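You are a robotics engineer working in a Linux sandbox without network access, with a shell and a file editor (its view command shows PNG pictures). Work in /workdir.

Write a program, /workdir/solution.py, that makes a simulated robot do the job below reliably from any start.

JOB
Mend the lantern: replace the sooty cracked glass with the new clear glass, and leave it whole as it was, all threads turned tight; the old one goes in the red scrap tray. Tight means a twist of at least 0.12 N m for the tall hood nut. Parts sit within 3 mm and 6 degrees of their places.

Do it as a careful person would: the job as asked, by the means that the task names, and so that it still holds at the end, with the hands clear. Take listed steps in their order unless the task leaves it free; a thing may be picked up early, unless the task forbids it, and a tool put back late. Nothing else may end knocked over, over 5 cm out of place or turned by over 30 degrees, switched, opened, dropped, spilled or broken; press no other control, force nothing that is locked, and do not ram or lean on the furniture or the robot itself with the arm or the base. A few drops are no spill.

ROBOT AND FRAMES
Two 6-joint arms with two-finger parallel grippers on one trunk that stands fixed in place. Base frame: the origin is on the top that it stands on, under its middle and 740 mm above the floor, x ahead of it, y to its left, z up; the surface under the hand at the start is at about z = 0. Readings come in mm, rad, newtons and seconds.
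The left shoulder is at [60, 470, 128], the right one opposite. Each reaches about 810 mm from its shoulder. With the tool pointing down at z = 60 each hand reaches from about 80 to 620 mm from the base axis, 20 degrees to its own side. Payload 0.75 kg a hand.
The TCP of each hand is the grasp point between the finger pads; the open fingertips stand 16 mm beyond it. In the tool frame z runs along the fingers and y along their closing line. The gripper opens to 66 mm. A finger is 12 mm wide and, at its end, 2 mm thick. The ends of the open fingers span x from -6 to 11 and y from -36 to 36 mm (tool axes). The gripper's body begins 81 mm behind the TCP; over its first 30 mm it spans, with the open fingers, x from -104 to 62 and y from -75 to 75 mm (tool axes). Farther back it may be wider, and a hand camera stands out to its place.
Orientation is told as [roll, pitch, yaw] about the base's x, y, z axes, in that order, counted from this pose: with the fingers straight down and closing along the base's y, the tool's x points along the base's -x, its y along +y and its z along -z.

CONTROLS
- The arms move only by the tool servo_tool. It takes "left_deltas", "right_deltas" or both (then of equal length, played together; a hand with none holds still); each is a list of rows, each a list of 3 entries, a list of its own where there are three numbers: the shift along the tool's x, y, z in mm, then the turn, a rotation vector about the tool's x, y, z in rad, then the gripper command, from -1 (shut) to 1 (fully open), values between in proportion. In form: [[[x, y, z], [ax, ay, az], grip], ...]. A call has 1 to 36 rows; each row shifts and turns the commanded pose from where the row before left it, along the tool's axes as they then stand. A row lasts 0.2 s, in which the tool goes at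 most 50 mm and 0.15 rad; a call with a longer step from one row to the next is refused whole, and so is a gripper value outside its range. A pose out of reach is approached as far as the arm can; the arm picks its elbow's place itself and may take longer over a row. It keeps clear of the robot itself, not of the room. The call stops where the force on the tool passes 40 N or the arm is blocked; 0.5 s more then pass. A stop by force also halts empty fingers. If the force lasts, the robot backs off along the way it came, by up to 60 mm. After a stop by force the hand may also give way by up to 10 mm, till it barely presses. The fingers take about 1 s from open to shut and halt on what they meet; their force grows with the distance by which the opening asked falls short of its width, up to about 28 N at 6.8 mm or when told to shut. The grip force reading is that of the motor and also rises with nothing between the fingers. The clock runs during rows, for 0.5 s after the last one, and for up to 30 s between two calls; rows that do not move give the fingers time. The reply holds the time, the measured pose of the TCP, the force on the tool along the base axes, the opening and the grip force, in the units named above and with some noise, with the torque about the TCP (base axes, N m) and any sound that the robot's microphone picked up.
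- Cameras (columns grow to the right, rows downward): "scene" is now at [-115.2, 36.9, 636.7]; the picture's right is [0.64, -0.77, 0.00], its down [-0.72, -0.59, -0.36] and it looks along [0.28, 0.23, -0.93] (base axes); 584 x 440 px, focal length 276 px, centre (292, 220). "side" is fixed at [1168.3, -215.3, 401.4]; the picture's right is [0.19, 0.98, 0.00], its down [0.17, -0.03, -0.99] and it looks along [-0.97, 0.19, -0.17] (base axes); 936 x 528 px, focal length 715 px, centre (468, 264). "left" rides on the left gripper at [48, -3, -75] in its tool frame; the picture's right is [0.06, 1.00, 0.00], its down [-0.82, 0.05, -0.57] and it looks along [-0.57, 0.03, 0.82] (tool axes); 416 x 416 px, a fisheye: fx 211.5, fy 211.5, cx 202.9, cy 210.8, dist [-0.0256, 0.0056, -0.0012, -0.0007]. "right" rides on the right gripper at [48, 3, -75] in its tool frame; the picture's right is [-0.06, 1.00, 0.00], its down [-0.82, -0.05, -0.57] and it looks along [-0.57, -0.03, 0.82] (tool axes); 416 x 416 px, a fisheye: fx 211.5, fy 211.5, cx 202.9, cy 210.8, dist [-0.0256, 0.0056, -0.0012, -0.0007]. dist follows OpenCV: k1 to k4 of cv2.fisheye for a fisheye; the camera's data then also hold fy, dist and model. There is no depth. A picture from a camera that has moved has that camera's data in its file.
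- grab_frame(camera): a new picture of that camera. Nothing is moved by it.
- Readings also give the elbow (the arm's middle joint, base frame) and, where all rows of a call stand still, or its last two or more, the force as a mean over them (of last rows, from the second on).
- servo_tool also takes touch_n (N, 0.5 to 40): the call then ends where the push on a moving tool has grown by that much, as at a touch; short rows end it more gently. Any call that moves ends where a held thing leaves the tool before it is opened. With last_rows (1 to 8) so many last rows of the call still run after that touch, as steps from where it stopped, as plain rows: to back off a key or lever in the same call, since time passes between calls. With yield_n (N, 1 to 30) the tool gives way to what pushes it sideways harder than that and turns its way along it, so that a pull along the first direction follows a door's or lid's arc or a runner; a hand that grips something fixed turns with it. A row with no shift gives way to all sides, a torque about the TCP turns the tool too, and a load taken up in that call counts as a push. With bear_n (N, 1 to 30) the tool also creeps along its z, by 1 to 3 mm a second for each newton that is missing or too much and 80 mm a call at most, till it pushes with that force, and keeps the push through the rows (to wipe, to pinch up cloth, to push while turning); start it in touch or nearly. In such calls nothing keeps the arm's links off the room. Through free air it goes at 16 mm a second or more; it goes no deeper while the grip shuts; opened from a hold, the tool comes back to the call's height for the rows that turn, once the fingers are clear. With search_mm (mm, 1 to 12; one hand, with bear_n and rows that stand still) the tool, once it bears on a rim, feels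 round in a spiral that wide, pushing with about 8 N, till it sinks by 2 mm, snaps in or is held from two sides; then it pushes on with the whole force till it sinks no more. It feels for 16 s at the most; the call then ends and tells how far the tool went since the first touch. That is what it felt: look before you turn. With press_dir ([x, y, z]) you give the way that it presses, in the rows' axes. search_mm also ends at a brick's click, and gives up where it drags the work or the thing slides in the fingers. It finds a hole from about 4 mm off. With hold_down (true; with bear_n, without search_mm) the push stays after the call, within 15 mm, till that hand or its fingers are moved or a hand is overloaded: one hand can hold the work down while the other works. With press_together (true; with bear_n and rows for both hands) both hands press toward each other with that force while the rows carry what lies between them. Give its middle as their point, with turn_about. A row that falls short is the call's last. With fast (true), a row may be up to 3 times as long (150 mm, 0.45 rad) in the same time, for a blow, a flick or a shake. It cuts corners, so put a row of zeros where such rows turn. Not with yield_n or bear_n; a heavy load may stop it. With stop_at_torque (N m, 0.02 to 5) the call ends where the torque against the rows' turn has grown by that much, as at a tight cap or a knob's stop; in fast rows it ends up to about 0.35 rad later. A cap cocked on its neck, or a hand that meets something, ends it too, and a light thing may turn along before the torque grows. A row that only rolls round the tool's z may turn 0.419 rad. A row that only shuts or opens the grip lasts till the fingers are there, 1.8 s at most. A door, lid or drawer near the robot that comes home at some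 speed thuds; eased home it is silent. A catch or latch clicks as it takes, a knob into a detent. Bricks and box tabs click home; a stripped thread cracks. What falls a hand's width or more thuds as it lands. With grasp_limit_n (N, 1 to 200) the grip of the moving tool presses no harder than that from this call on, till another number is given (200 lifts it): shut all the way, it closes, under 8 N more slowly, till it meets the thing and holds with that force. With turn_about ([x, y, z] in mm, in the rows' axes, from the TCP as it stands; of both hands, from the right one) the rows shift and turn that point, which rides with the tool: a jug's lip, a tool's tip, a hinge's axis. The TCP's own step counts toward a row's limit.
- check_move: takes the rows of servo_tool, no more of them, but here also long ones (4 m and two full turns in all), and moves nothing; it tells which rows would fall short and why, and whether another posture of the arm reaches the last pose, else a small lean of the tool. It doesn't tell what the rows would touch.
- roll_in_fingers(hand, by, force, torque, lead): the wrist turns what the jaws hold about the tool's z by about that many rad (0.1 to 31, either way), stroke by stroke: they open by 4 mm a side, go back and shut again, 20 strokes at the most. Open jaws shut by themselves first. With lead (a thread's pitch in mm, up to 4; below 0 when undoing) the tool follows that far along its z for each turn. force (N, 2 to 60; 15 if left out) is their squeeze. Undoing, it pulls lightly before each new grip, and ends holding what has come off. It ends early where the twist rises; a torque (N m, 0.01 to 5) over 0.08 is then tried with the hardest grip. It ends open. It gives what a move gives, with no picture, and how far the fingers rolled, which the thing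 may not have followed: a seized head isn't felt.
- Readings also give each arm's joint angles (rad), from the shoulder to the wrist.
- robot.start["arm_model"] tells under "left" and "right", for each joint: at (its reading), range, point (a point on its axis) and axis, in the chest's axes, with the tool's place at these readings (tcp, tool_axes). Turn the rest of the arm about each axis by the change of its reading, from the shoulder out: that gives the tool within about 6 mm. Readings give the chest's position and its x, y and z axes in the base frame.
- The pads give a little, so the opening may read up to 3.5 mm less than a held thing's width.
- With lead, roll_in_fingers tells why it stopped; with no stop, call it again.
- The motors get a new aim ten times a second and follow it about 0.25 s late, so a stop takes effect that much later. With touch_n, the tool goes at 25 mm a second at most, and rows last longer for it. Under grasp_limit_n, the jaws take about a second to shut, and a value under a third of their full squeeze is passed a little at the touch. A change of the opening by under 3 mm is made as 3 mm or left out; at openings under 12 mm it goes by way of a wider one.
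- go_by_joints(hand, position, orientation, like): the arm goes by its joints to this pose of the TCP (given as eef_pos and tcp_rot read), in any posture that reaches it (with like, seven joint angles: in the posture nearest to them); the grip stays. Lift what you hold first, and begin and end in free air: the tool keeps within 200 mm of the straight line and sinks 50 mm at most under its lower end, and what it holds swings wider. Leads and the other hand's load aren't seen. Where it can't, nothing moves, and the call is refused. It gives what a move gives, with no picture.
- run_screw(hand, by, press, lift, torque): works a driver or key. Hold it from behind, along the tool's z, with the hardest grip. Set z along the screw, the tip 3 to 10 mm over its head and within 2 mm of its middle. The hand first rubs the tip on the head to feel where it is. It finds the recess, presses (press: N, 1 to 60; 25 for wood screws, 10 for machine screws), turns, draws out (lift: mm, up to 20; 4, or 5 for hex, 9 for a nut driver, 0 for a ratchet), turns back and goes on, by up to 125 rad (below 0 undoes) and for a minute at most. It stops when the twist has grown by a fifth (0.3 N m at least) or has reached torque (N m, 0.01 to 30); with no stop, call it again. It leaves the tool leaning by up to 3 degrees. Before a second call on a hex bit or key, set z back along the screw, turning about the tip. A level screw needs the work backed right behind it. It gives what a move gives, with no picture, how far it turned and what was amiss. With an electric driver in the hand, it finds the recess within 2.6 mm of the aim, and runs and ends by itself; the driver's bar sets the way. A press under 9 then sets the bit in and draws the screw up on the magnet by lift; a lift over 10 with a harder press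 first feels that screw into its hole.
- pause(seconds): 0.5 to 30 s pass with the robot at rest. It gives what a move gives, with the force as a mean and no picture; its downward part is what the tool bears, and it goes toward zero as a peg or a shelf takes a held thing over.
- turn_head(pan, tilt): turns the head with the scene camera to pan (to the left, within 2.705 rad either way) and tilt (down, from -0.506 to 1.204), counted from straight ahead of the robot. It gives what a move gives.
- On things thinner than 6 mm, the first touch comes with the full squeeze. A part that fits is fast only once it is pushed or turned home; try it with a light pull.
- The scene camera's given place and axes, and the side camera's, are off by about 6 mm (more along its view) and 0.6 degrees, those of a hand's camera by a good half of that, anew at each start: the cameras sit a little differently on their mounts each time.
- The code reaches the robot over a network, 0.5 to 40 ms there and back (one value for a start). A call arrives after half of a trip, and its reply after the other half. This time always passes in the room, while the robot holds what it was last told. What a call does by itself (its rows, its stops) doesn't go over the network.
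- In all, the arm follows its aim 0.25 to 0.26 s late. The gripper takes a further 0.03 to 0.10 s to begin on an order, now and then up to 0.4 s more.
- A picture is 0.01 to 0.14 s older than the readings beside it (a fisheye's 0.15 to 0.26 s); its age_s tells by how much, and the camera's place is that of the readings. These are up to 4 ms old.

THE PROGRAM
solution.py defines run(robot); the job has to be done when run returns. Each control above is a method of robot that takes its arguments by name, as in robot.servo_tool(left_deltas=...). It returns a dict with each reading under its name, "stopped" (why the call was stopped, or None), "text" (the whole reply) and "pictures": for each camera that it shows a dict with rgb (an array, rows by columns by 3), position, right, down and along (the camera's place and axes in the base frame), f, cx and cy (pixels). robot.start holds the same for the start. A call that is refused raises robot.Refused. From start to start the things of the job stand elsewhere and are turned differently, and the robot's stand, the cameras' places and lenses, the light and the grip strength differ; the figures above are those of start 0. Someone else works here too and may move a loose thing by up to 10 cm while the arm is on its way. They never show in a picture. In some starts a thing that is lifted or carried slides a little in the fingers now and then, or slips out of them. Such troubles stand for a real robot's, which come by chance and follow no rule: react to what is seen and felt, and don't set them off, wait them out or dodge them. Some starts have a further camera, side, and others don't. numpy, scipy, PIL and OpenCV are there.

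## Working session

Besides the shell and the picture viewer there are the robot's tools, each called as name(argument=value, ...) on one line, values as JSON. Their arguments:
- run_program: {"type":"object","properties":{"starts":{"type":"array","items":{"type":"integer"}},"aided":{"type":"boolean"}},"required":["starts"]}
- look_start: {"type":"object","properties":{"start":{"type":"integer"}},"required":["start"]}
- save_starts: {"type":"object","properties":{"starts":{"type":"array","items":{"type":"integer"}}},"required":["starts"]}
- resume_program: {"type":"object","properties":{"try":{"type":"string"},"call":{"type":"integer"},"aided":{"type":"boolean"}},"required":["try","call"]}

Start 0 reads:
time_s: 0.0
left_eef_pos: [368.1, 435.7, 297.7]
left_tcp_rot: [0.0, 0.013, -0.002]
left_wrist_force: [-0.1, -0.1, 0.5]
left_ft_torque: [0.03, 0.03, 0.02]
left_gripper_width: 66.0
left_gripper_force: 0.0
left_joint angles: [0.11, -0.131, 0.0, 1.487, 0.002, 1.799, 0.106]
left_elbow: [80.0, 468.1, 433.1]
right_eef_pos: [300.8, -469.8, 325.4]
right_tcp_rot: [-0.002, 0.01, 0.004]
right_wrist_force: [0.0, -0.3, 0.8]
right_ft_torque: [0.0, -0.03, 0.0]
right_gripper_width: 66.0
right_gripper_force: 0.1
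right_joint angles: [0.002, -0.333, 0.0, 1.585, -0.002, 1.901, -0.003]
right_elbow: [18.0, -470.1, 431.1]
chest position: [0.0, 0.1, 127.9]
chest axes: [[1.0, 0.0, 0.0], [0.0, 1.0, 0.0], [0.0, 0.0, 1.0]]
head pan, tilt: [0.689, 1.201]
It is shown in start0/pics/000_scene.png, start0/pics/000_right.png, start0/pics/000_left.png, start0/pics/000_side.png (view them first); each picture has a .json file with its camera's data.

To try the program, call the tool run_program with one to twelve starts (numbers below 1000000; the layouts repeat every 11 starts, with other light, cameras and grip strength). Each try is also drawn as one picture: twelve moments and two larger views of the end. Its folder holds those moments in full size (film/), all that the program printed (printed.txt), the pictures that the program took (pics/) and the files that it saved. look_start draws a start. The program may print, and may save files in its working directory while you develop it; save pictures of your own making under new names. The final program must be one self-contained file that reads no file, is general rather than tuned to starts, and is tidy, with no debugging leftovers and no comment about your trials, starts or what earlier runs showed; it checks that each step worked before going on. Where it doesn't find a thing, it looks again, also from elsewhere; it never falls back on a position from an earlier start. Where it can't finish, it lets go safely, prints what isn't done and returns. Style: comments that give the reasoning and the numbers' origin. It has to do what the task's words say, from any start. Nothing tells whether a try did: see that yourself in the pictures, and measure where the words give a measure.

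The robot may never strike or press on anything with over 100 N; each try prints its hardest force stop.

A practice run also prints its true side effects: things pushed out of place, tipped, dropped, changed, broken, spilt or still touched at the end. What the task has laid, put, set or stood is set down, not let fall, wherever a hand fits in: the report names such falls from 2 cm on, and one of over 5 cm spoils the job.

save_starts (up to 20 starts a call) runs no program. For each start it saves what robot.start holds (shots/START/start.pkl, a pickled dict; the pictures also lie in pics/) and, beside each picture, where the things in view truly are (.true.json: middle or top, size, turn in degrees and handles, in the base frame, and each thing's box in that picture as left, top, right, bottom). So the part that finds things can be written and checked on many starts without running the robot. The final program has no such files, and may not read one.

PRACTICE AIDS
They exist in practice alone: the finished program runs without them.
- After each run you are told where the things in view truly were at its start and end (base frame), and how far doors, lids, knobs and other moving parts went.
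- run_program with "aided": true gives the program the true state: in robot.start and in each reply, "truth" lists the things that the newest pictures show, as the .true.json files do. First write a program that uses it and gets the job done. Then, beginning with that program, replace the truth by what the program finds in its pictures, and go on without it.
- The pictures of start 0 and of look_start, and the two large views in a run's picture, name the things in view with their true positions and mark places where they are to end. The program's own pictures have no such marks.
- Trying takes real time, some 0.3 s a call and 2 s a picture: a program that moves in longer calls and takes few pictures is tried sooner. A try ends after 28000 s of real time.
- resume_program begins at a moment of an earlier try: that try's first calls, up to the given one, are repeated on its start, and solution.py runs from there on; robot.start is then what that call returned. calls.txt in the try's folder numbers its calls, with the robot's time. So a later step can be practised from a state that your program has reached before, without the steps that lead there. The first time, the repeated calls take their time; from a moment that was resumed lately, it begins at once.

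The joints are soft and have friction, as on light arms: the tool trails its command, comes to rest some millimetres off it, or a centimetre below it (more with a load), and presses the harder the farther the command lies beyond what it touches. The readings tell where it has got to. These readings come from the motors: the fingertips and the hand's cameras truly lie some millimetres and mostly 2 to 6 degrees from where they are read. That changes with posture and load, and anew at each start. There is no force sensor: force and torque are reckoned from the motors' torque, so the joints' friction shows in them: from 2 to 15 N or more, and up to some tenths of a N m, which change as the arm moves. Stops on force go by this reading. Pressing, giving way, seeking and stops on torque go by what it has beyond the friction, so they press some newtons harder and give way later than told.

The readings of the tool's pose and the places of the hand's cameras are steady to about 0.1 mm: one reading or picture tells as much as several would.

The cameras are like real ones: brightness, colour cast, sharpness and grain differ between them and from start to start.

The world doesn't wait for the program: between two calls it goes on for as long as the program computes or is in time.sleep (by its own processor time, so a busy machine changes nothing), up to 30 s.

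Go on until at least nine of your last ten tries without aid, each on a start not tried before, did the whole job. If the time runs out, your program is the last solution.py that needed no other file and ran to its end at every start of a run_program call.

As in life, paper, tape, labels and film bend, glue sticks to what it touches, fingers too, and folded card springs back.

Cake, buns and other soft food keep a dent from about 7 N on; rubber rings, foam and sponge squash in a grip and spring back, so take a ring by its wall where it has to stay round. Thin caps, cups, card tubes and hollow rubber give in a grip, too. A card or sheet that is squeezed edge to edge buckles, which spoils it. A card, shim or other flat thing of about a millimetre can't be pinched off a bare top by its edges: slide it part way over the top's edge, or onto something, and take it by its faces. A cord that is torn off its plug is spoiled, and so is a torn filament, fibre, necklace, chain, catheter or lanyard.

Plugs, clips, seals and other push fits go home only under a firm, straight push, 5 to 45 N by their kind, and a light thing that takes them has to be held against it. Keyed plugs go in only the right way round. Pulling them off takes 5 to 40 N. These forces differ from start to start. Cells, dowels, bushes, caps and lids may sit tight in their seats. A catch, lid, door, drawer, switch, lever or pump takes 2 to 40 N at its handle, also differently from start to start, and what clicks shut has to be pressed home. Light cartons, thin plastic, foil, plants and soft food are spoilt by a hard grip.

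```bash
cd /workdir; ls -laR . | head -50; cat start0/pics/*.json; nproc; free -g; python3 -c "import numpy, scipy, cv2, PIL; print(numpy.__version__, scipy.__version__, cv2.__version__, PIL.__version__)"; python3 --version
```

```text
.:
total 16
drwxr-xr-x  4 agent agent 4096 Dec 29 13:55 .
drwxr-xr-x 22 root  root  4096 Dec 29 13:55 ..
drwxr-xr-x  2 agent agent 4096 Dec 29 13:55 pics
drwxr-xr-x  3 agent agent 4096 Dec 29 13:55 start0

./pics:
total 8
drwxr-xr-x 2 agent agent 4096 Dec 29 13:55 .
drwxr-xr-x 4 agent agent 4096 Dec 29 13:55 ..

./start0:
total 12
drwxr-xr-x 3 agent agent 4096 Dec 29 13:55 .
drwxr-xr-x 4 agent agent 4096 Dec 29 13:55 ..
drwxr-xr-x 2 agent agent 4096 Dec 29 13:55 pics

./start0/pics:
total 1400
drwxr-xr-x 2 agent agent   4096 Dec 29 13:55 .
drwxr-xr-x 3 agent agent   4096 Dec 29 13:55 ..
-rw-r--r-- 1 agent agent    272 Jan  1  1970 000_left.json
-rw-r--r-- 1 agent agent 215161 Jan  1  1970 000_left.png
-rw-r--r-- 1 agent agent    276 Jan  1  1970 000_right.json
-rw-r--r-- 1 agent agent 222858 Jan  1  1970 000_right.png
-rw-r--r-- 1 agent agent    193 Jan  1  1970 000_scene.json
-rw-r--r-- 1 agent agent 321121 Jan  1  1970 000_scene.png
-rw-r--r-- 1 agent agent    193 Jan  1  1970 000_side.json
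-rw-r--r-- 1 agent agent 639902 Jan  1  1970 000_side.png
{"position": [321.0, 432.3, 372.9], "right": [-0.0581, 0.9983, 0.0004], "down": [0.8244, 0.0478, 0.5641], "along": [0.5631, 0.033, -0.8257], "f": 211.5, "cx": 202.9, "cy": 210.8, "fy": 211.5, "dist": [-0.0256, 0.0056, -0.0012, -0.0007], "model": "fisheye", "age_s": 0.231}{"position": [254.0, -467.1, 400.0], "right": [0.0555, 0.9984, -0.0021], "down": [0.8228, -0.0445, 0.5664], "along": [0.5655, -0.0332, -0.8241], "f": 211.5, "cx": 202.9, "cy": 210.8, "fy": 211.5, "dist": [-0.0256, 0.0056, -0.0012, -0.0007], "model": "fisheye", "age_s": 0.218}{"position": [-115.2, 36.9, 636.7], "right": [0.636, -0.7717, 0.0], "down": [-0.7193, -0.5927, -0.3624], "along": [0.2796, 0.2304, -0.932], "f": 276.3, "cx": 292.0, "cy": 220.0, "age_s": 0.025}{"position": [1168.3, -215.3, 401.4], "right": [0.1943, 0.9809, 0.0], "down": [0.1667, -0.033, -0.9855], "along": [-0.9667, 0.1915, -0.17], "f": 715.2, "cx": 468.0, "cy": 264.0, "age_s": 0.046}2
               total        used        free      shared  buff/cache   available
Mem:               3           0           3           0           0           3
Swap:              0           0           0
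2.3.5 1.16.1 4.12.0 12.3.0
Python 3.13.15
```

View /workdir/start0/pics/000_scene.png

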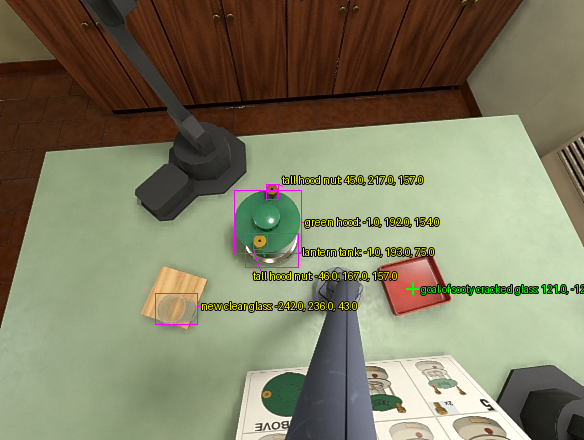

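View /workdir/start0/pics/000_side.png

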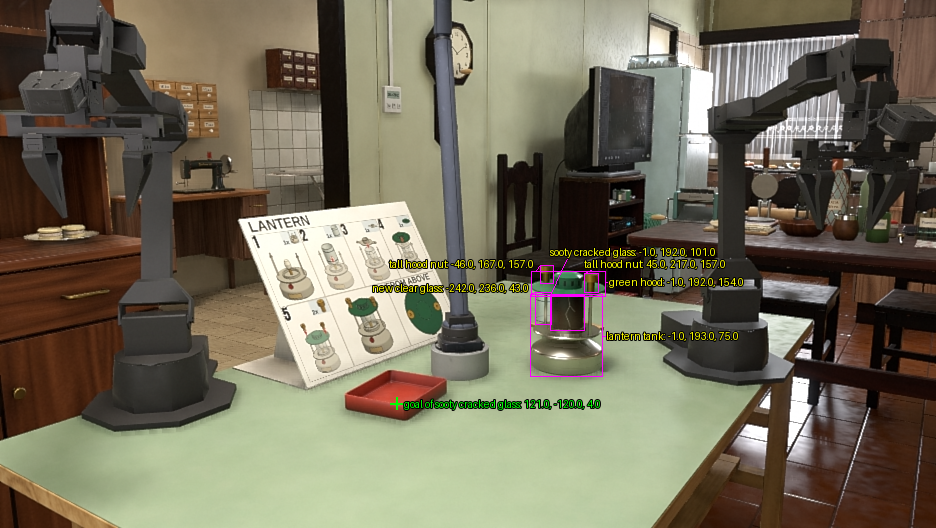

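View /workdir/start0/pics/000_left.png

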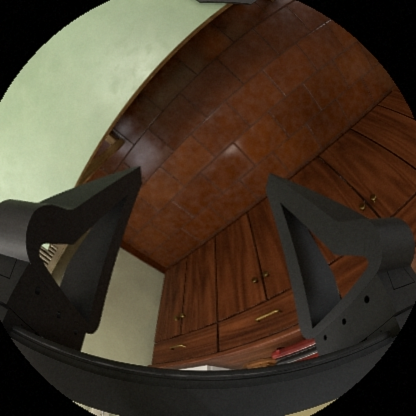

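View /workdir/start0/pics/000_right.png

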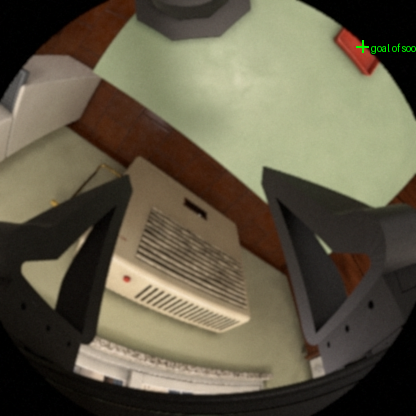

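save_starts(starts=[0,1,2,3,4,5,6,7,8,9,10,11,12,13,14,15,16,17,18,19])

```text
shots/0: start.pkl, pics/000_scene.true.json, pics/000_right.true.json, pics/000_left.true.json, pics/000_side.true.json
shots/1: start.pkl, pics/000_scene.true.json, pics/000_right.true.json, pics/000_left.true.json, pics/000_side.true.json
shots/2: start.pkl, pics/000_scene.true.json, pics/000_right.true.json, pics/000_left.true.json, pics/000_side.true.json
shots/3: start.pkl, pics/000_scene.true.json, pics/000_right.true.json, pics/000_left.true.json, pics/000_side.true.json
shots/4: start.pkl, pics/000_scene.true.json, pics/000_right.true.json, pics/000_left.true.json, pics/000_side.true.json
shots/5: start.pkl, pics/000_scene.true.json, pics/000_right.true.json, pics/000_left.true.json, pics/000_side.true.json
shots/6: start.pkl, pics/000_scene.true.json, pics/000_right.true.json, pics/000_left.true.json, pics/000_side.true.json
shots/7: start.pkl, pics/000_scene.true.json, pics/000_right.true.json, pics/000_left.true.json, pics/000_side.true.json
shots/8: start.pkl, pics/000_scene.true.json, pics/000_right.true.json, pics/000_left.true.json, pics/000_side.true.json
shots/9: start.pkl, pics/000_scene.true.json, pics/000_right.true.json, pics/000_left.true.json, pics/000_side.true.json
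shots/10: start.pkl, pics/000_scene.true.json, pics/000_right.true.json, pics/000_left.true.json, pics/000_side.true.json
shots/11: start.pkl, pics/000_scene.true.json, pics/000_right.true.json, pics/000_left.true.json, pics/000_side.true.json
shots/12: start.pkl, pics/000_scene.true.json, pics/000_right.true.json, pics/000_left.true.json, pics/000_side.true.json
shots/13: start.pkl, pics/000_scene.true.json, pics/000_right.true.json, pics/000_left.true.json, pics/000_side.true.json
shots/14: start.pkl, pics/000_scene.true.json, pics/000_right.true.json, pics/000_left.true.json, pics/000_side.true.json
shots/15: start.pkl, pics/000_scene.true.json, pics/000_right.true.json, pics/000_left.true.json, pics/000_side.true.json
shots/16: start.pkl, pics/000_scene.true.json, pics/000_right.true.json, pics/000_left.true.json, pics/000_side.true.json
shots/17: start.pkl, pics/000_scene.true.json, pics/000_right.true.json, pics/000_left.true.json, pics/000_side.true.json
shots/18: start.pkl, pics/000_scene.true.json, pics/000_right.true.json, pics/000_left.true.json, pics/000_side.true.json
shots/19: start.pkl, pics/000_scene.true.json, pics/000_right.true.json, pics/000_left.true.json, pics/000_side.true.json
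```

```bash
cd /workdir; ls shots/0 shots/0/pics shots/1/pics; cat shots/0/pics/000_scene.true.json; echo; cat shots/0/pics/000_side.true.json; echo; python3 -c "
import pickle
d=pickle.load(open('shots/0/start.pkl','rb'))
for k,v in d.items():
    if k=='pictures':
        for c,p in v.items():
            print(c,{kk:(vv if kk!='rgb' else vv.shape) for kk,vv in p.items()})
    else: print(k,':',v)
"
```

```text
shots/0:
pics
start.pkl

shots/0/pics:
000_left.json
000_left.png
000_left.true.json
000_right.json
000_right.png
000_right.true.json
000_scene.json
000_scene.png
000_scene.true.json
000_side.json
000_side.png
000_side.true.json

shots/1/pics:
000_left.json
000_left.png
000_left.true.json
000_right.json
000_right.png
000_right.true.json
000_scene.json
000_scene.png
000_scene.true.json
000_side.json
000_side.png
000_side.true.json
{"time_s": 0.0, "things": [{"name": "lantern tank", "centre": [-1.0, 193.0, 75.0], "size": [126.0, 129.0, 149.0], "yaw": -151.0, "tilt": 0, "foot_top_z": [0.0, 149.0], "box": [245, 233, 298, 267]}, {"name": "new clear glass", "centre": [-242.0, 236.0, 43.0], "size": [58.0, 58.0, 70.0], "yaw": 133.0, "tilt": 0, "foot_top_z": [8.0, 78.0], "box": [155, 293, 197, 324]}, {"name": "green hood", "centre": [-1.0, 192.0, 154.0], "size": [127.0, 128.0, 29.0], "yaw": -151.0, "tilt": 0, "foot_top_z": [139.0, 168.0], "box": [234, 190, 301, 253]}, {"name": "tall hood nut", "centre": [45.0, 217.0, 157.0], "size": [22.0, 22.0, 30.0], "yaw": -151.0, "tilt": 0, "foot_top_z": [142.0, 172.0], "box": [266, 184, 278, 199]}, {"name": "tall hood nut", "centre": [-46.0, 167.0, 157.0], "size": [22.0, 22.0, 30.0], "yaw": -151.0, "tilt": 0, "foot_top_z": [142.0, 172.0], "box": [253, 235, 267, 249]}, {"name": "sooty cracked glass", "centre": [-1.0, 192.0, 101.0],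 "size": [58.0, 58.0, 70.0], "yaw": -151.0, "tilt": 0, "foot_top_z": [66.0, 136.0]}, {"name": "scrap", "top": [121.0, -120.0, 4.0], "size": [124.0, 104.0], "yaw": 143.0}]}
{"time_s": 0.0, "things": [{"name": "lantern tank", "centre": [-1.0, 193.0, 75.0], "size": [126.0, 129.0, 149.0], "yaw": -151.0, "tilt": 0, "foot_top_z": [0.0, 149.0], "box": [530, 294, 602, 376]}, {"name": "new clear glass", "centre": [-242.0, 236.0, 43.0], "size": [58.0, 58.0, 70.0], "yaw": 133.0, "tilt": 0, "foot_top_z": [8.0, 78.0], "box": [535, 292, 551, 324]}, {"name": "green hood", "centre": [-1.0, 192.0, 154.0], "size": [127.0, 128.0, 29.0], "yaw": -151.0, "tilt": 0, "foot_top_z": [139.0, 168.0], "box": [531, 271, 605, 296]}, {"name": "tall hood nut", "centre": [45.0, 217.0, 157.0], "size": [22.0, 22.0, 30.0], "yaw": -151.0, "tilt": 0, "foot_top_z": [142.0, 172.0], "box": [584, 273, 598, 292]}, {"name": "tall hood nut", "centre": [-46.0, 167.0, 157.0], "size": [22.0, 22.0, 30.0], "yaw": -151.0, "tilt": 0, "foot_top_z": [142.0, 172.0], "box": [540, 265, 553, 283]}, {"name": "sooty cracked glass", "centre": [-1.0, 192.0, 101.0], "size": [58.0, 58.0, 70.0], "yaw": -151.0, "tilt": 0, "foot_top_z": [66.0, 136.0], "box": [550, 295, 584, 330]}, {"name": "scrap", "top": [121.0, -120.0, 4.0], "size": [124.0, 104.0], "yaw": 143.0}]}
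stopped : None
text : time_s: 0.0
left_eef_pos: [368.1, 435.7, 297.7]
left_tcp_rot: [0.0, 0.013, -0.002]
left_wrist_force: [-0.1, -0.1, 0.5]
left_ft_torque: [0.03, 0.03, 0.02]
left_gripper_width: 66.0
left_gripper_force: 0.0
left_joint angles: [0.11, -0.131, 0.0, 1.487, 0.002, 1.799, 0.106]
left_elbow: [80.0, 468.1, 433.1]
right_eef_pos: [300.8, -469.8, 325.4]
right_tcp_rot: [-0.002, 0.01, 0.004]
right_wrist_force: [0.0, -0.3, 0.8]
right_ft_torque: [0.0, -0.03, 0.0]
right_gripper_width: 66.0
right_gripper_force: 0.1
right_joint angles: [0.002, -0.333, 0.0, 1.585, -0.002, 1.901, -0.003]
right_elbow: [18.0, -470.1, 431.1]
chest position: [0.0, 0.1, 127.9]
chest axes: [[1.0, 0.0, 0.0], [0.0, 1.0, 0.0], [0.0, 0.0, 1.0]]
head pan, tilt: [0.689, 1.201]
time_s : 0.0
left_eef_pos : [368.1, 435.7, 297.7]
left_tcp_rot : [0.0, 0.013, -0.002]
left_wrist_force : [-0.1, -0.1, 0.5]
left_ft_torque : [0.03, 0.03, 0.02]
left_gripper_width : 66.0
left_gripper_force : 0.0
left_joint angles : [0.11, -0.131, 0.0, 1.487, 0.002, 1.799, 0.106]
left_elbow : [80.0, 468.1, 433.1]
right_eef_pos : [300.8, -469.8, 325.4]
right_tcp_rot : [-0.002, 0.01, 0.004]
right_wrist_force : [0.0, -0.3, 0.8]
right_ft_torque : [0.0, -0.03, 0.0]
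right_gripper_width : 66.0
right_gripper_force : 0.1
right_joint angles : [0.002, -0.333, 0.0, 1.585, -0.002, 1.901, -0.003]
right_elbow : [18.0, -470.1, 431.1]
chest position : [0.0, 0.1, 127.9]
chest axes : [[1.0, 0.0, 0.0], [0.0, 1.0, 0.0], [0.0, 0.0, 1.0]]
head pan, tilt : [0.689, 1.201]
scene {'position': array([-115.2,   36.9,  636.7]), 'right': array([ 0.636 , -0.7717,  0.    ]), 'down': array([-0.7193, -0.5927, -0.3624]), 'along': array([ 0.2796,  0.2304, -0.932 ]), 'f': 276.3, 'cx': 292.0, 'cy': 220.0, 'age_s': 0.025, 'rgb': (440, 584, 3)}
right {'position': array([ 254. , -467.1,  400. ]), 'right': array([ 0.0555,  0.9984, -0.0021]), 'down': array([ 0.8228, -0.0445,  0.5664]), 'along': array([ 0.5655, -0.0332, -0.8241]), 'f': 211.5, 'cx': 202.9, 'cy': 210.8, 'fy': 211.5, 'dist': array([-0.0256,  0.0056, -0.0012, -0.0007]), 'model': 'fisheye', 'age_s': 0.218, 'rgb': (416, 416, 3)}
left {'position': array([321. , 432.3, 372.9]), 'right': array([-5.810e-02,  9.983e-01,  4.000e-04]), 'down': array([0.8244, 0.0478, 0.5641]), 'along': array([ 0.5631,  0.033 , -0.8257]), 'f': 211.5, 'cx': 202.9, 'cy': 210.8, 'fy': 211.5, 'dist': array([-0.0256,  0.0056, -0.0012, -0.0007]), 'model': 'fisheye', 'age_s': 0.231, 'rgb': (416, 416, 3)}
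side {'position': array([1168.3, -215.3,  401.4]), 'right': array([0.1943, 0.9809, 0.    ]), 'down': array([ 0.1667, -0.033 , -0.9855]), 'along': array([-0.9667,  0.1915, -0.17  ]), 'f': 715.2, 'cx': 468.0, 'cy': 264.0, 'age_s': 0.046, 'rgb': (528, 936, 3)}
arm_model : {'left': {'at': [0.10961, -0.1316, 0.00017, 1.48685, 0.0014, 1.80013, 0.10699], 'range': [[-3.05433, 3.05433], [-1.81514, 1.22173], [0.0, 0.0], [0.03491, 3.10669], [-3.05433, 3.05433], [-1.8326, 2.19911], [-3.05433, 3.05433]], 'point': [[60.0, 470.0, -48.0], [60.0, 470.0, 0.0], [60.0, 470.0, 0.0], [79.5, 467.9, 305.3], [273.7, 446.5, 348.0], [370.8, 435.8, 369.4], [369.4, 435.8, 264.7]], 'axis': [[0.0, 0.0, -1.0], [0.1094, 0.994, 0.0], [0.0, 0.0, 0.0], [0.1094, 0.994, 0.0], [-0.971, 0.1069, -0.2139], [0.1097, 0.994, -0.0013], [0.0137, -0.0002, 0.9999]], 'slides': [False, False, False, False, False, False, False], 'tcp': [368.2, 435.8, 169.7], 'tool_axes': [[-0.9999, 0.0022, 0.0129], [0.0022, 1.0, 0.0002], [-0.0129, 0.0002, -0.9999]]}, 'right': {'at': [0.00122, -0.33371, 0.0, 1.58546, -0.00105, 1.90101, -0.00349], 'range': [[-3.05433, 3.05433], [-1.81514, 1.22173], [0.0, 0.0], [0.03491, 3.10669], [-3.05433, 3.05433], [-1.8326, 2.19911], [-3.05433, 3.05433]], 'point': [[60.0, -470.0, -48.0], [60.0, -470.0, 0.0], [60.0, -470.0, 0.0], [18.0, -470.1, 303.0], [207.9, -469.8, 365.7], [302.9, -469.7, 397.1], [301.7, -469.8, 292.3]], 'axis': [[0.0, 0.0, 1.0], [-0.0013, 1.0, 0.0], [0.0, 0.0, 0.0], [-0.0013, 1.0, 0.0], [0.9495, 0.0012, 0.3136], [-0.001, 1.0, -0.0009], [-0.0113, -0.0009, -0.9999]], 'slides': [False, False, False, False, False, False, False], 'tcp': [300.7, -469.9, 197.3], 'tool_axes': [[-0.9999, -0.0036, 0.0105], [-0.0036, 1.0, -0.0009], [-0.0105, -0.0009, -0.9999]]}}
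```

```bash
cd /workdir; mkdir -p dev; cat > dev/ov.py <<'E'
import pickle, json, numpy as np, cv2
from PIL import Image
ims=[]
for s in range(20):
    d=pickle.load(open(f'shots/{s}/start.pkl','rb'))
    T={}
    for c in d['pictures']:
        for t in json.load(open(f'shots/{s}/pics/000_{c}.true.json'))['things']:
            T[(t['name'],tuple(t.get('centre',t.get('top'))))]=t
    print('start',s,list(d['pictures']),d['head pan, tilt'],d['chest position'],d['left_eef_pos'],d['right_eef_pos'],d['pictures']['scene']['position'], d['pictures']['scene']['f'])
    for k,t in sorted(T.items()):
        print('    ',k,t['size'],t['yaw'],t.get('foot_top_z'))
    ims.append(d['pictures']['scene']['rgb'])
for j in range(2):
    rows=[np.hstack(ims[j*9+3*i:j*9+3*i+3]) for i in range(3)]
    Image.fromarray(np.vstack(rows)).save(f'dev/ov{j}.png')
E
python3 dev/ov.py
```

```text
start 0 ['scene', 'right', 'left', 'side'] [0.689, 1.201] [0.0, 0.1, 127.9] [368.1, 435.7, 297.7] [300.8, -469.8, 325.4] [-115.2   36.9  636.7] 276.3
     ('green hood', (-1.0, 192.0, 154.0)) [127.0, 128.0, 29.0] -151.0 [139.0, 168.0]
     ('lantern tank', (-1.0, 193.0, 75.0)) [126.0, 129.0, 149.0] -151.0 [0.0, 149.0]
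     ('new clear glass', (-242.0, 236.0, 43.0)) [58.0, 58.0, 70.0] 133.0 [8.0, 78.0]
     ('scrap', (121.0, -120.0, 4.0)) [124.0, 104.0] 143.0 None
     ('sooty cracked glass', (-1.0, 192.0, 101.0)) [58.0, 58.0, 70.0] -151.0 [66.0, 136.0]
     ('tall hood nut', (-46.0, 167.0, 157.0)) [22.0, 22.0, 30.0] -151.0 [142.0, 172.0]
     ('tall hood nut', (45.0, 217.0, 157.0)) [22.0, 22.0, 30.0] -151.0 [142.0, 172.0]
start 1 ['scene', 'right', 'left', 'side'] [-0.077, 1.194] [0.1, 0.2, 127.8] [284.5, 48.8, 298.6] [297.9, -293.9, 322.2] [-101.6   -4.6  637.1] 302.7
     ('green hood', (165.0, 1.0, 154.0)) [127.0, 128.0, 29.0] 146.0 [139.0, 168.0]
     ('lantern tank', (166.0, 2.0, 75.0)) [126.0, 129.0, 149.0] 146.0 [0.0, 149.0]
     ('new clear glass', (67.0, 299.0, 43.0)) [58.0, 58.0, 70.0] -156.0 [8.0, 78.0]
     ('red scrap tray', (29.0, -267.0, 13.0)) [130.0, 110.0, 25.0] 56.0 [0.0, 25.0]
     ('scrap', (29.0, -267.0, 4.0)) [124.0, 104.0] 56.0 None
     ('sooty cracked glass', (165.0, 1.0, 101.0)) [58.0, 58.0, 70.0] 146.0 [66.0, 136.0]
     ('spare glass board', (120.0, 285.0, 4.0)) [110.0, 110.0, 8.0] 107.0 [0.0, 8.0]
     ('tall hood nut', (122.0, 30.0, 157.0)) [22.0, 22.0, 30.0] 146.0 [142.0, 172.0]
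     ('tall hood nut', (208.0, -28.0, 157.0)) [22.0, 22.0, 30.0] 146.0 [142.0, 172.0]
start 2 ['scene', 'right', 'left', 'side'] [0.318, 1.201] [-0.1, -0.1, 127.9] [332.3, 476.0, 297.9] [300.8, -469.9, 325.3] [-104.9   18.1  636.7] 227.9
     ('green hood', (25.0, 162.0, 154.0)) [127.0, 128.0, 29.0] 124.0 [139.0, 168.0]
     ('lantern tank', (26.0, 162.0, 75.0)) [126.0, 129.0, 149.0] 124.0 [0.0, 149.0]
     ('new clear glass', (-261.0, 214.0, 40.0)) [58.0, 58.0, 70.0] 48.0 [-1.0, 81.0]
     ('red scrap tray', (236.0, -201.0, 13.0)) [130.0, 110.0, 25.0] 117.0 [0.0, 25.0]
     ('scrap', (236.0, -201.0, 4.0)) [124.0, 104.0] 117.0 None
     ('sooty cracked glass', (25.0, 162.0, 101.0)) [58.0, 58.0, 70.0] 124.0 [66.0, 136.0]
     ('tall hood nut', (-4.0, 205.0, 157.0)) [22.0, 22.0, 30.0] 124.0 [142.0, 172.0]
     ('tall hood nut', (54.0, 119.0, 157.0)) [22.0, 22.0, 30.0] 124.0 [142.0, 172.0]
start 3 ['scene', 'right', 'left', 'side'] [0.309, 1.201] [-0.1, -0.3, 127.9] [267.8, 321.8, 362.0] [300.8, -470.1, 325.7] [-104.7   17.6  636.7] 256.3
     ('green hood', (66.0, 149.0, 154.0)) [127.0, 128.0, 29.0] 117.0 [139.0, 168.0]
     ('lantern tank', (68.0, 150.0, 75.0)) [126.0, 129.0, 149.0] 117.0 [0.0, 149.0]
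     ('new clear glass', (-241.0, 177.0, 43.0)) [58.0, 58.0, 70.0] 59.0 [8.0, 78.0]
     ('red scrap tray', (239.0, -240.0, 13.0)) [130.0, 110.0, 25.0] 116.0 [0.0, 25.0]
     ('scrap', (239.0, -240.0, 4.0)) [124.0, 104.0] 116.0 None
     ('sooty cracked glass', (66.0, 149.0, 101.0)) [58.0, 58.0, 70.0] 117.0 [66.0, 136.0]
     ('tall hood nut', (42.0, 195.0, 157.0)) [22.0, 22.0, 30.0] 117.0 [142.0, 172.0]
     ('tall hood nut', (90.0, 103.0, 157.0)) [22.0, 22.0, 30.0] 117.0 [142.0, 172.0]
start 4 ['scene', 'right', 'left', 'side'] [0.099, 1.201] [-0.2, -0.2, 127.9] [396.5, 470.0, 292.5] [384.8, -432.9, 297.7] [-102.3    5.8  636.7] 253.4
     ('green hood', (175.0, -113.0, 154.0)) [127.0, 128.0, 29.0] 148.0 [139.0, 168.0]
     ('lantern tank', (176.0, -112.0, 75.0)) [126.0, 129.0, 149.0] 148.0 [0.0, 149.0]
     ('new clear glass', (-102.0, 187.0, 43.0)) [58.0, 58.0, 70.0] 166.0 [8.0, 78.0]
     ('red scrap tray', (294.0, -244.0, 13.0)) [130.0, 110.0, 25.0] 130.0 [0.0, 25.0]
     ('scrap', (294.0, -244.0, 4.0)) [124.0, 104.0] 130.0 None
     ('sooty cracked glass', (175.0, -113.0, 101.0)) [58.0, 58.0, 70.0] 148.0 [66.0, 136.0]
     ('tall hood nut', (131.0, -86.0, 157.0)) [22.0, 22.0, 30.0] 148.0 [142.0, 172.0]
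     ('tall hood nut', (219.0, -140.0, 157.0)) [22.0, 22.0, 30.0] 148.0 [142.0, 172.0]
start 5 ['scene', 'right', 'left', 'side'] [-0.037, 1.201] [0.1, 0.1, 128.1] [397.0, 470.6, 292.0] [349.4, -428.6, 298.1] [-102.1   -2.2  636.7] 255.8
     ('green hood', (205.0, -30.0, 154.0)) [127.0, 128.0, 29.0] 33.0 [139.0, 168.0]
     ('lantern tank', (206.0, -32.0, 75.0)) [126.0, 129.0, 149.0] 33.0 [0.0, 149.0]
     ('new clear glass', (89.0, 200.0, 43.0)) [58.0, 58.0, 70.0] 124.0 [8.0, 78.0]
     ('red scrap tray', (66.0, -264.0, 13.0)) [130.0, 110.0, 25.0] 63.0 [0.0, 25.0]
     ('scrap', (66.0, -264.0, 4.0)) [124.0, 104.0] 63.0 None
     ('sooty cracked glass', (205.0, -30.0, 101.0)) [58.0, 58.0, 70.0] 33.0 [66.0, 136.0]
     ('tall hood nut', (162.0, -59.0, 157.0)) [22.0, 22.0, 30.0] 33.0 [142.0, 172.0]
     ('tall hood nut', (249.0, -2.0, 157.0)) [22.0, 22.0, 30.0] 33.0 [142.0, 172.0]
start 6 ['scene', 'right', 'left', 'side'] [0.044, 1.201] [-0.1, -0.0, 128.0] [300.7, 469.7, 325.0] [300.9, -469.6, 325.0] [-102.     2.4  636.7] 238.6
     ('green hood', (56.0, -135.0, 154.0)) [127.0, 128.0, 29.0] -87.0 [139.0, 168.0]
     ('lantern tank', (55.0, -135.0, 75.0)) [126.0, 129.0, 149.0] -87.0 [0.0, 149.0]
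     ('new clear glass', (58.0, -331.0, 43.0)) [58.0, 58.0, 70.0] 44.0 [8.0, 78.0]
     ('red scrap tray', (90.0, 280.0, 13.0)) [130.0, 110.0, 25.0] -65.0 [0.0, 25.0]
     ('scrap', (90.0, 280.0, 4.0)) [124.0, 104.0] -65.0 None
     ('sooty cracked glass', (56.0, -135.0, 101.0)) [58.0, 58.0, 70.0] -87.0 [66.0, 136.0]
     ('spare glass board', (57.0, -289.0, 4.0)) [110.0, 110.0, 8.0] -95.0 [0.0, 8.0]
     ('tall hood nut', (53.0, -83.0, 157.0)) [22.0, 22.0, 30.0] -87.0 [142.0, 172.0]
     ('tall hood nut', (59.0, -187.0, 157.0)) [22.0, 22.0, 30.0] -87.0 [142.0, 172.0]
start 7 ['scene', 'right', 'left', 'side'] [0.838, 1.201] [-0.1, -0.0, 128.0] [279.2, 436.3, 341.0] [300.9, -469.4, 324.9] [-121.1   43.1  636.7] 276.5
     ('green hood', (2.0, 175.0, 154.0)) [127.0, 128.0, 29.0] 118.0 [139.0, 168.0]
     ('lantern tank', (4.0, 176.0, 75.0)) [126.0, 129.0, 149.0] 118.0 [0.0, 149.0]
     ('new clear glass', (-217.0, 329.0, 41.0)) [58.0, 58.0, 70.0] 81.0 [-3.0, 84.0]
     ('scrap', (128.0, -66.0, 4.0)) [124.0, 104.0] 146.0 None
     ('sooty cracked glass', (2.0, 175.0, 101.0)) [58.0, 58.0, 70.0] 118.0 [66.0, 136.0]
     ('tall hood nut', (-22.0, 221.0, 157.0)) [22.0, 22.0, 30.0] 118.0 [142.0, 172.0]
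     ('tall hood nut', (26.0, 129.0, 157.0)) [22.0, 22.0, 30.0] 118.0 [142.0, 172.0]
start 8 ['scene', 'right', 'left', 'side'] [0.75, 1.201] [-0.0, 0.3, 127.9] [322.0, 317.9, 297.4] [300.6, -469.8, 325.3] [-117.6   39.6  636.7] 251.0
     ('green hood', (100.0, 111.0, 154.0)) [127.0, 128.0, 29.0] 106.0 [139.0, 168.0]
     ('lantern tank', (101.0, 112.0, 75.0)) [126.0, 129.0, 149.0] 106.0 [0.0, 149.0]
     ('new clear glass', (-298.0, 242.0, 43.0)) [58.0, 58.0, 70.0] 38.0 [8.0, 78.0]
     ('scrap', (164.0, -173.0, 4.0)) [124.0, 104.0] 148.0 None
     ('sooty cracked glass', (100.0, 111.0, 101.0)) [58.0, 58.0, 70.0] 106.0 [66.0, 136.0]
     ('tall hood nut', (85.0, 161.0, 157.0)) [22.0, 22.0, 30.0] 106.0 [142.0, 172.0]
     ('tall hood nut', (114.0, 61.0, 157.0)) [22.0, 22.0, 30.0] 106.0 [142.0, 172.0]
start 9 ['scene', 'right', 'left', 'side'] [0.356, 1.201] [-0.1, -0.0, 128.0] [302.6, 182.7, 297.2] [272.2, -96.9, 296.5] [-105.6   20.3  636.7] 261.1
     ('green hood', (166.0, 50.0, 154.0)) [127.0, 128.0, 29.0] 129.0 [139.0, 168.0]
     ('lantern tank', (167.0, 51.0, 75.0)) [126.0, 129.0, 149.0] 129.0 [0.0, 149.0]
     ('new clear glass', (-167.0, 258.0, 43.0)) [58.0, 58.0, 70.0] 169.0 [8.0, 78.0]
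     ('red scrap tray', (150.0, -157.0, 13.0)) [130.0, 110.0, 25.0] 132.0 [0.0, 25.0]
     ('scrap', (150.0, -157.0, 4.0)) [124.0, 104.0] 132.0 None
     ('sooty cracked glass', (166.0, 50.0, 101.0)) [58.0, 58.0, 70.0] 129.0 [66.0, 136.0]
     ('tall hood nut', (134.0, 91.0, 157.0)) [22.0, 22.0, 30.0] 129.0 [142.0, 172.0]
     ('tall hood nut', (199.0, 10.0, 157.0)) [22.0, 22.0, 30.0] 129.0 [142.0, 172.0]
start 10 ['scene', 'right', 'left', 'side'] [0.264, 1.201] [0.0, -0.1, 127.9] [300.7, 470.3, 325.0] [302.0, -326.8, 327.9] [-104.    15.2  636.7] 278.7
     ('green hood', (156.0, -33.0, 154.0)) [127.0, 128.0, 29.0] 147.0 [139.0, 168.0]
     ('lantern tank', (157.0, -32.0, 75.0)) [126.0, 129.0, 149.0] 147.0 [0.0, 149.0]
     ('new clear glass', (-98.0, 200.0, 39.0)) [58.0, 58.0, 70.0] 152.0 [-2.0, 80.0]
     ('red scrap tray', (224.0, -230.0, 13.0)) [130.0, 110.0, 25.0] 145.0 [0.0, 25.0]
     ('scrap', (224.0, -230.0, 4.0)) [124.0, 104.0] 145.0 None
     ('sooty cracked glass', (156.0, -33.0, 101.0)) [58.0, 58.0, 70.0] 147.0 [66.0, 136.0]
     ('tall hood nut', (112.0, -5.0, 157.0)) [22.0, 22.0, 30.0] 147.0 [142.0, 172.0]
     ('tall hood nut', (200.0, -62.0, 157.0)) [22.0, 22.0, 30.0] 147.0 [142.0, 172.0]
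start 11 ['scene', 'right', 'left', 'side'] [0.483, 1.201] [0.1, 0.0, 127.9] [279.2, 384.6, 298.7] [300.4, -469.8, 325.3] [-108.6   27.   636.7] 284.4
     ('green hood', (-1.0, 192.0, 154.0)) [127.0, 128.0, 29.0] -151.0 [139.0, 168.0]
     ('lantern tank', (-1.0, 193.0, 75.0)) [126.0, 129.0, 149.0] -151.0 [0.0, 149.0]
     ('new clear glass', (-242.0, 236.0, 43.0)) [58.0, 58.0, 70.0] 133.0 [8.0, 78.0]
     ('scrap', (121.0, -120.0, 4.0)) [124.0, 104.0] 143.0 None
     ('sooty cracked glass', (-1.0, 192.0, 101.0)) [58.0, 58.0, 70.0] -151.0 [66.0, 136.0]
     ('tall hood nut', (-46.0, 167.0, 157.0)) [22.0, 22.0, 30.0] -151.0 [142.0, 172.0]
     ('tall hood nut', (45.0, 217.0, 157.0)) [22.0, 22.0, 30.0] -151.0 [142.0, 172.0]
start 12 ['scene', 'right', 'left', 'side'] [0.129, 1.201] [0.2, -0.0, 128.0] [396.8, 470.8, 292.5] [305.6, -285.8, 297.8] [-102.5    7.5  636.7] 233.9
     ('green hood', (165.0, 1.0, 154.0)) [127.0, 128.0, 29.0] 146.0 [139.0, 168.0]
     ('lantern tank', (166.0, 2.0, 75.0)) [126.0, 129.0, 149.0] 146.0 [0.0, 149.0]
     ('new clear glass', (67.0, 299.0, 43.0)) [58.0, 58.0, 70.0] -156.0 [8.0, 78.0]
     ('red scrap tray', (29.0, -267.0, 13.0)) [130.0, 110.0, 25.0] 56.0 [0.0, 25.0]
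     ('scrap', (29.0, -267.0, 4.0)) [124.0, 104.0] 56.0 None
     ('sooty cracked glass', (165.0, 1.0, 101.0)) [58.0, 58.0, 70.0] 146.0 [66.0, 136.0]
     ('spare glass board', (120.0, 285.0, 4.0)) [110.0, 110.0, 8.0] 107.0 [0.0, 8.0]
     ('tall hood nut', (122.0, 30.0, 157.0)) [22.0, 22.0, 30.0] 146.0 [142.0, 172.0]
     ('tall hood nut', (208.0, -28.0, 157.0)) [22.0, 22.0, 30.0] 146.0 [142.0, 172.0]
start 13 ['scene', 'right', 'left', 'side'] [0.461, 1.201] [0.2, 0.0, 127.9] [373.2, 399.8, 297.5] [300.8, -470.0, 325.1] [-108.    25.8  636.7] 248.2
     ('green hood', (25.0, 162.0, 154.0)) [127.0, 128.0, 29.0] 124.0 [139.0, 168.0]
     ('lantern tank', (26.0, 162.0, 75.0)) [126.0, 129.0, 149.0] 124.0 [0.0, 149.0]
     ('new clear glass', (-261.0, 214.0, 40.0)) [58.0, 58.0, 70.0] 48.0 [-1.0, 81.0]
     ('red scrap tray', (236.0, -201.0, 13.0)) [130.0, 110.0, 25.0] 117.0 [0.0, 25.0]
     ('scrap', (236.0, -201.0, 4.0)) [124.0, 104.0] 117.0 None
     ('sooty cracked glass', (25.0, 162.0, 101.0)) [58.0, 58.0, 70.0] 124.0 [66.0, 136.0]
     ('tall hood nut', (-4.0, 205.0, 157.0)) [22.0, 22.0, 30.0] 124.0 [142.0, 172.0]
     ('tall hood nut', (54.0, 119.0, 157.0)) [22.0, 22.0, 30.0] 124.0 [142.0, 172.0]
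start 14 ['scene', 'right', 'left', 'side'] [0.382, 1.201] [-0.0, 0.2, 128.2] [262.0, 326.6, 365.9] [301.1, -470.1, 325.4] [-106.1   21.6  636.7] 271.6
     ('green hood', (66.0, 149.0, 154.0)) [127.0, 128.0, 29.0] 117.0 [139.0, 168.0]
     ('lantern tank', (68.0, 150.0, 75.0)) [126.0, 129.0, 149.0] 117.0 [0.0, 149.0]
     ('new clear glass', (-241.0, 177.0, 43.0)) [58.0, 58.0, 70.0] 59.0 [8.0, 78.0]
     ('red scrap tray', (239.0, -240.0, 13.0)) [130.0, 110.0, 25.0] 116.0 [0.0, 25.0]
     ('scrap', (239.0, -240.0, 4.0)) [124.0, 104.0] 116.0 None
     ('sooty cracked glass', (66.0, 149.0, 101.0)) [58.0, 58.0, 70.0] 117.0 [66.0, 136.0]
     ('tall hood nut', (42.0, 195.0, 157.0)) [22.0, 22.0, 30.0] 117.0 [142.0, 172.0]
     ('tall hood nut', (90.0, 103.0, 157.0)) [22.0, 22.0, 30.0] 117.0 [142.0, 172.0]
start 15 ['scene', 'right', 'left', 'side'] [0.052, 1.194] [-0.2, -0.0, 128.0] [396.5, 469.9, 292.4] [337.4, -413.0, 298.5] [-101.5    3.1  637.1] 301.9
     ('green hood', (175.0, -113.0, 154.0)) [127.0, 128.0, 29.0] 148.0 [139.0, 168.0]
     ('lantern tank', (176.0, -112.0, 75.0)) [126.0, 129.0, 149.0] 148.0 [0.0, 149.0]
     ('new clear glass', (-102.0, 187.0, 43.0)) [58.0, 58.0, 70.0] 166.0 [8.0, 78.0]
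     ('red scrap tray', (294.0, -244.0, 13.0)) [130.0, 110.0, 25.0] 130.0 [0.0, 25.0]
     ('scrap', (294.0, -244.0, 4.0)) [124.0, 104.0] 130.0 None
     ('sooty cracked glass', (175.0, -113.0, 101.0)) [58.0, 58.0, 70.0] 148.0 [66.0, 136.0]
     ('tall hood nut', (131.0, -86.0, 157.0)) [22.0, 22.0, 30.0] 148.0 [142.0, 172.0]
     ('tall hood nut', (219.0, -140.0, 157.0)) [22.0, 22.0, 30.0] 148.0 [142.0, 172.0]
start 16 ['scene', 'right', 'left', 'side'] [-0.29, 1.131] [0.1, 0.0, 127.9] [300.6, 470.7, 324.7] [351.5, -436.0, 326.3] [-99.3 -18.1 640.9] 250.0
     ('green hood', (205.0, -30.0, 154.0)) [127.0, 128.0, 29.0] 33.0 [139.0, 168.0]
     ('lantern tank', (206.0, -32.0, 75.0)) [126.0, 129.0, 149.0] 33.0 [0.0, 149.0]
     ('new clear glass', (89.0, 200.0, 43.0)) [58.0, 58.0, 70.0] 124.0 [8.0, 78.0]
     ('scrap', (66.0, -264.0, 4.0)) [124.0, 104.0] 63.0 None
     ('sooty cracked glass', (205.0, -30.0, 101.0)) [58.0, 58.0, 70.0] 33.0 [66.0, 136.0]
     ('tall hood nut', (162.0, -59.0, 157.0)) [22.0, 22.0, 30.0] 33.0 [142.0, 172.0]
     ('tall hood nut', (249.0, -2.0, 157.0)) [22.0, 22.0, 30.0] 33.0 [142.0, 172.0]
start 17 ['scene', 'right', 'left', 'side'] [0.035, 1.201] [0.1, -0.0, 128.0] [300.8, 469.6, 324.8] [300.9, -469.6, 324.9] [-102.     2.   636.7] 250.8
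     ('green hood', (56.0, -135.0, 154.0)) [127.0, 128.0, 29.0] -87.0 [139.0, 168.0]
     ('lantern tank', (55.0, -135.0, 75.0)) [126.0, 129.0, 149.0] -87.0 [0.0, 149.0]
     ('new clear glass', (58.0, -331.0, 43.0)) [58.0, 58.0, 70.0] 44.0 [8.0, 78.0]
     ('red scrap tray', (90.0, 280.0, 13.0)) [130.0, 110.0, 25.0] -65.0 [0.0, 25.0]
     ('scrap', (90.0, 280.0, 4.0)) [124.0, 104.0] -65.0 None
     ('sooty cracked glass', (56.0, -135.0, 101.0)) [58.0, 58.0, 70.0] -87.0 [66.0, 136.0]
     ('spare glass board', (57.0, -289.0, 4.0)) [110.0, 110.0, 8.0] -95.0 [0.0, 8.0]
     ('tall hood nut', (53.0, -83.0, 157.0)) [22.0, 22.0, 30.0] -87.0 [142.0, 172.0]
     ('tall hood nut', (59.0, -187.0, 157.0)) [22.0, 22.0, 30.0] -87.0 [142.0, 172.0]
start 18 ['scene', 'right', 'left', 'side'] [0.693, 1.201] [0.1, 0.0, 128.1] [351.2, 434.9, 332.4] [300.7, -469.5, 325.0] [-115.4   37.2  636.7] 220.9
     ('green hood', (2.0, 175.0, 154.0)) [127.0, 128.0, 29.0] 118.0 [139.0, 168.0]
     ('lantern tank', (4.0, 176.0, 75.0)) [126.0, 129.0, 149.0] 118.0 [0.0, 149.0]
     ('new clear glass', (-217.0, 329.0, 41.0)) [58.0, 58.0, 70.0] 81.0 [-3.0, 84.0]
     ('scrap', (128.0, -66.0, 4.0)) [124.0, 104.0] 146.0 None
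     ('sooty cracked glass', (2.0, 175.0, 101.0)) [58.0, 58.0, 70.0] 118.0 [66.0, 136.0]
     ('tall hood nut', (-22.0, 221.0, 157.0)) [22.0, 22.0, 30.0] 118.0 [142.0, 172.0]
     ('tall hood nut', (26.0, 129.0, 157.0)) [22.0, 22.0, 30.0] 118.0 [142.0, 172.0]
start 19 ['scene', 'right', 'left', 'side'] [0.597, 1.201] [-0.2, -0.1, 127.9] [262.5, 358.7, 353.7] [300.6, -469.7, 325.1] [-112.    32.6  636.7] 234.7
     ('green hood', (100.0, 111.0, 154.0)) [127.0, 128.0, 29.0] 106.0 [139.0, 168.0]
     ('lantern tank', (101.0, 112.0, 75.0)) [126.0, 129.0, 149.0] 106.0 [0.0, 149.0]
     ('new clear glass', (-298.0, 242.0, 43.0)) [58.0, 58.0, 70.0] 38.0 [8.0, 78.0]
     ('scrap', (164.0, -173.0, 4.0)) [124.0, 104.0] 148.0 None
     ('sooty cracked glass', (100.0, 111.0, 101.0)) [58.0, 58.0, 70.0] 106.0 [66.0, 136.0]
     ('tall hood nut', (85.0, 161.0, 157.0)) [22.0, 22.0, 30.0] 106.0 [142.0, 172.0]
     ('tall hood nut', (114.0, 61.0, 157.0)) [22.0, 22.0, 30.0] 106.0 [142.0, 172.0]
```

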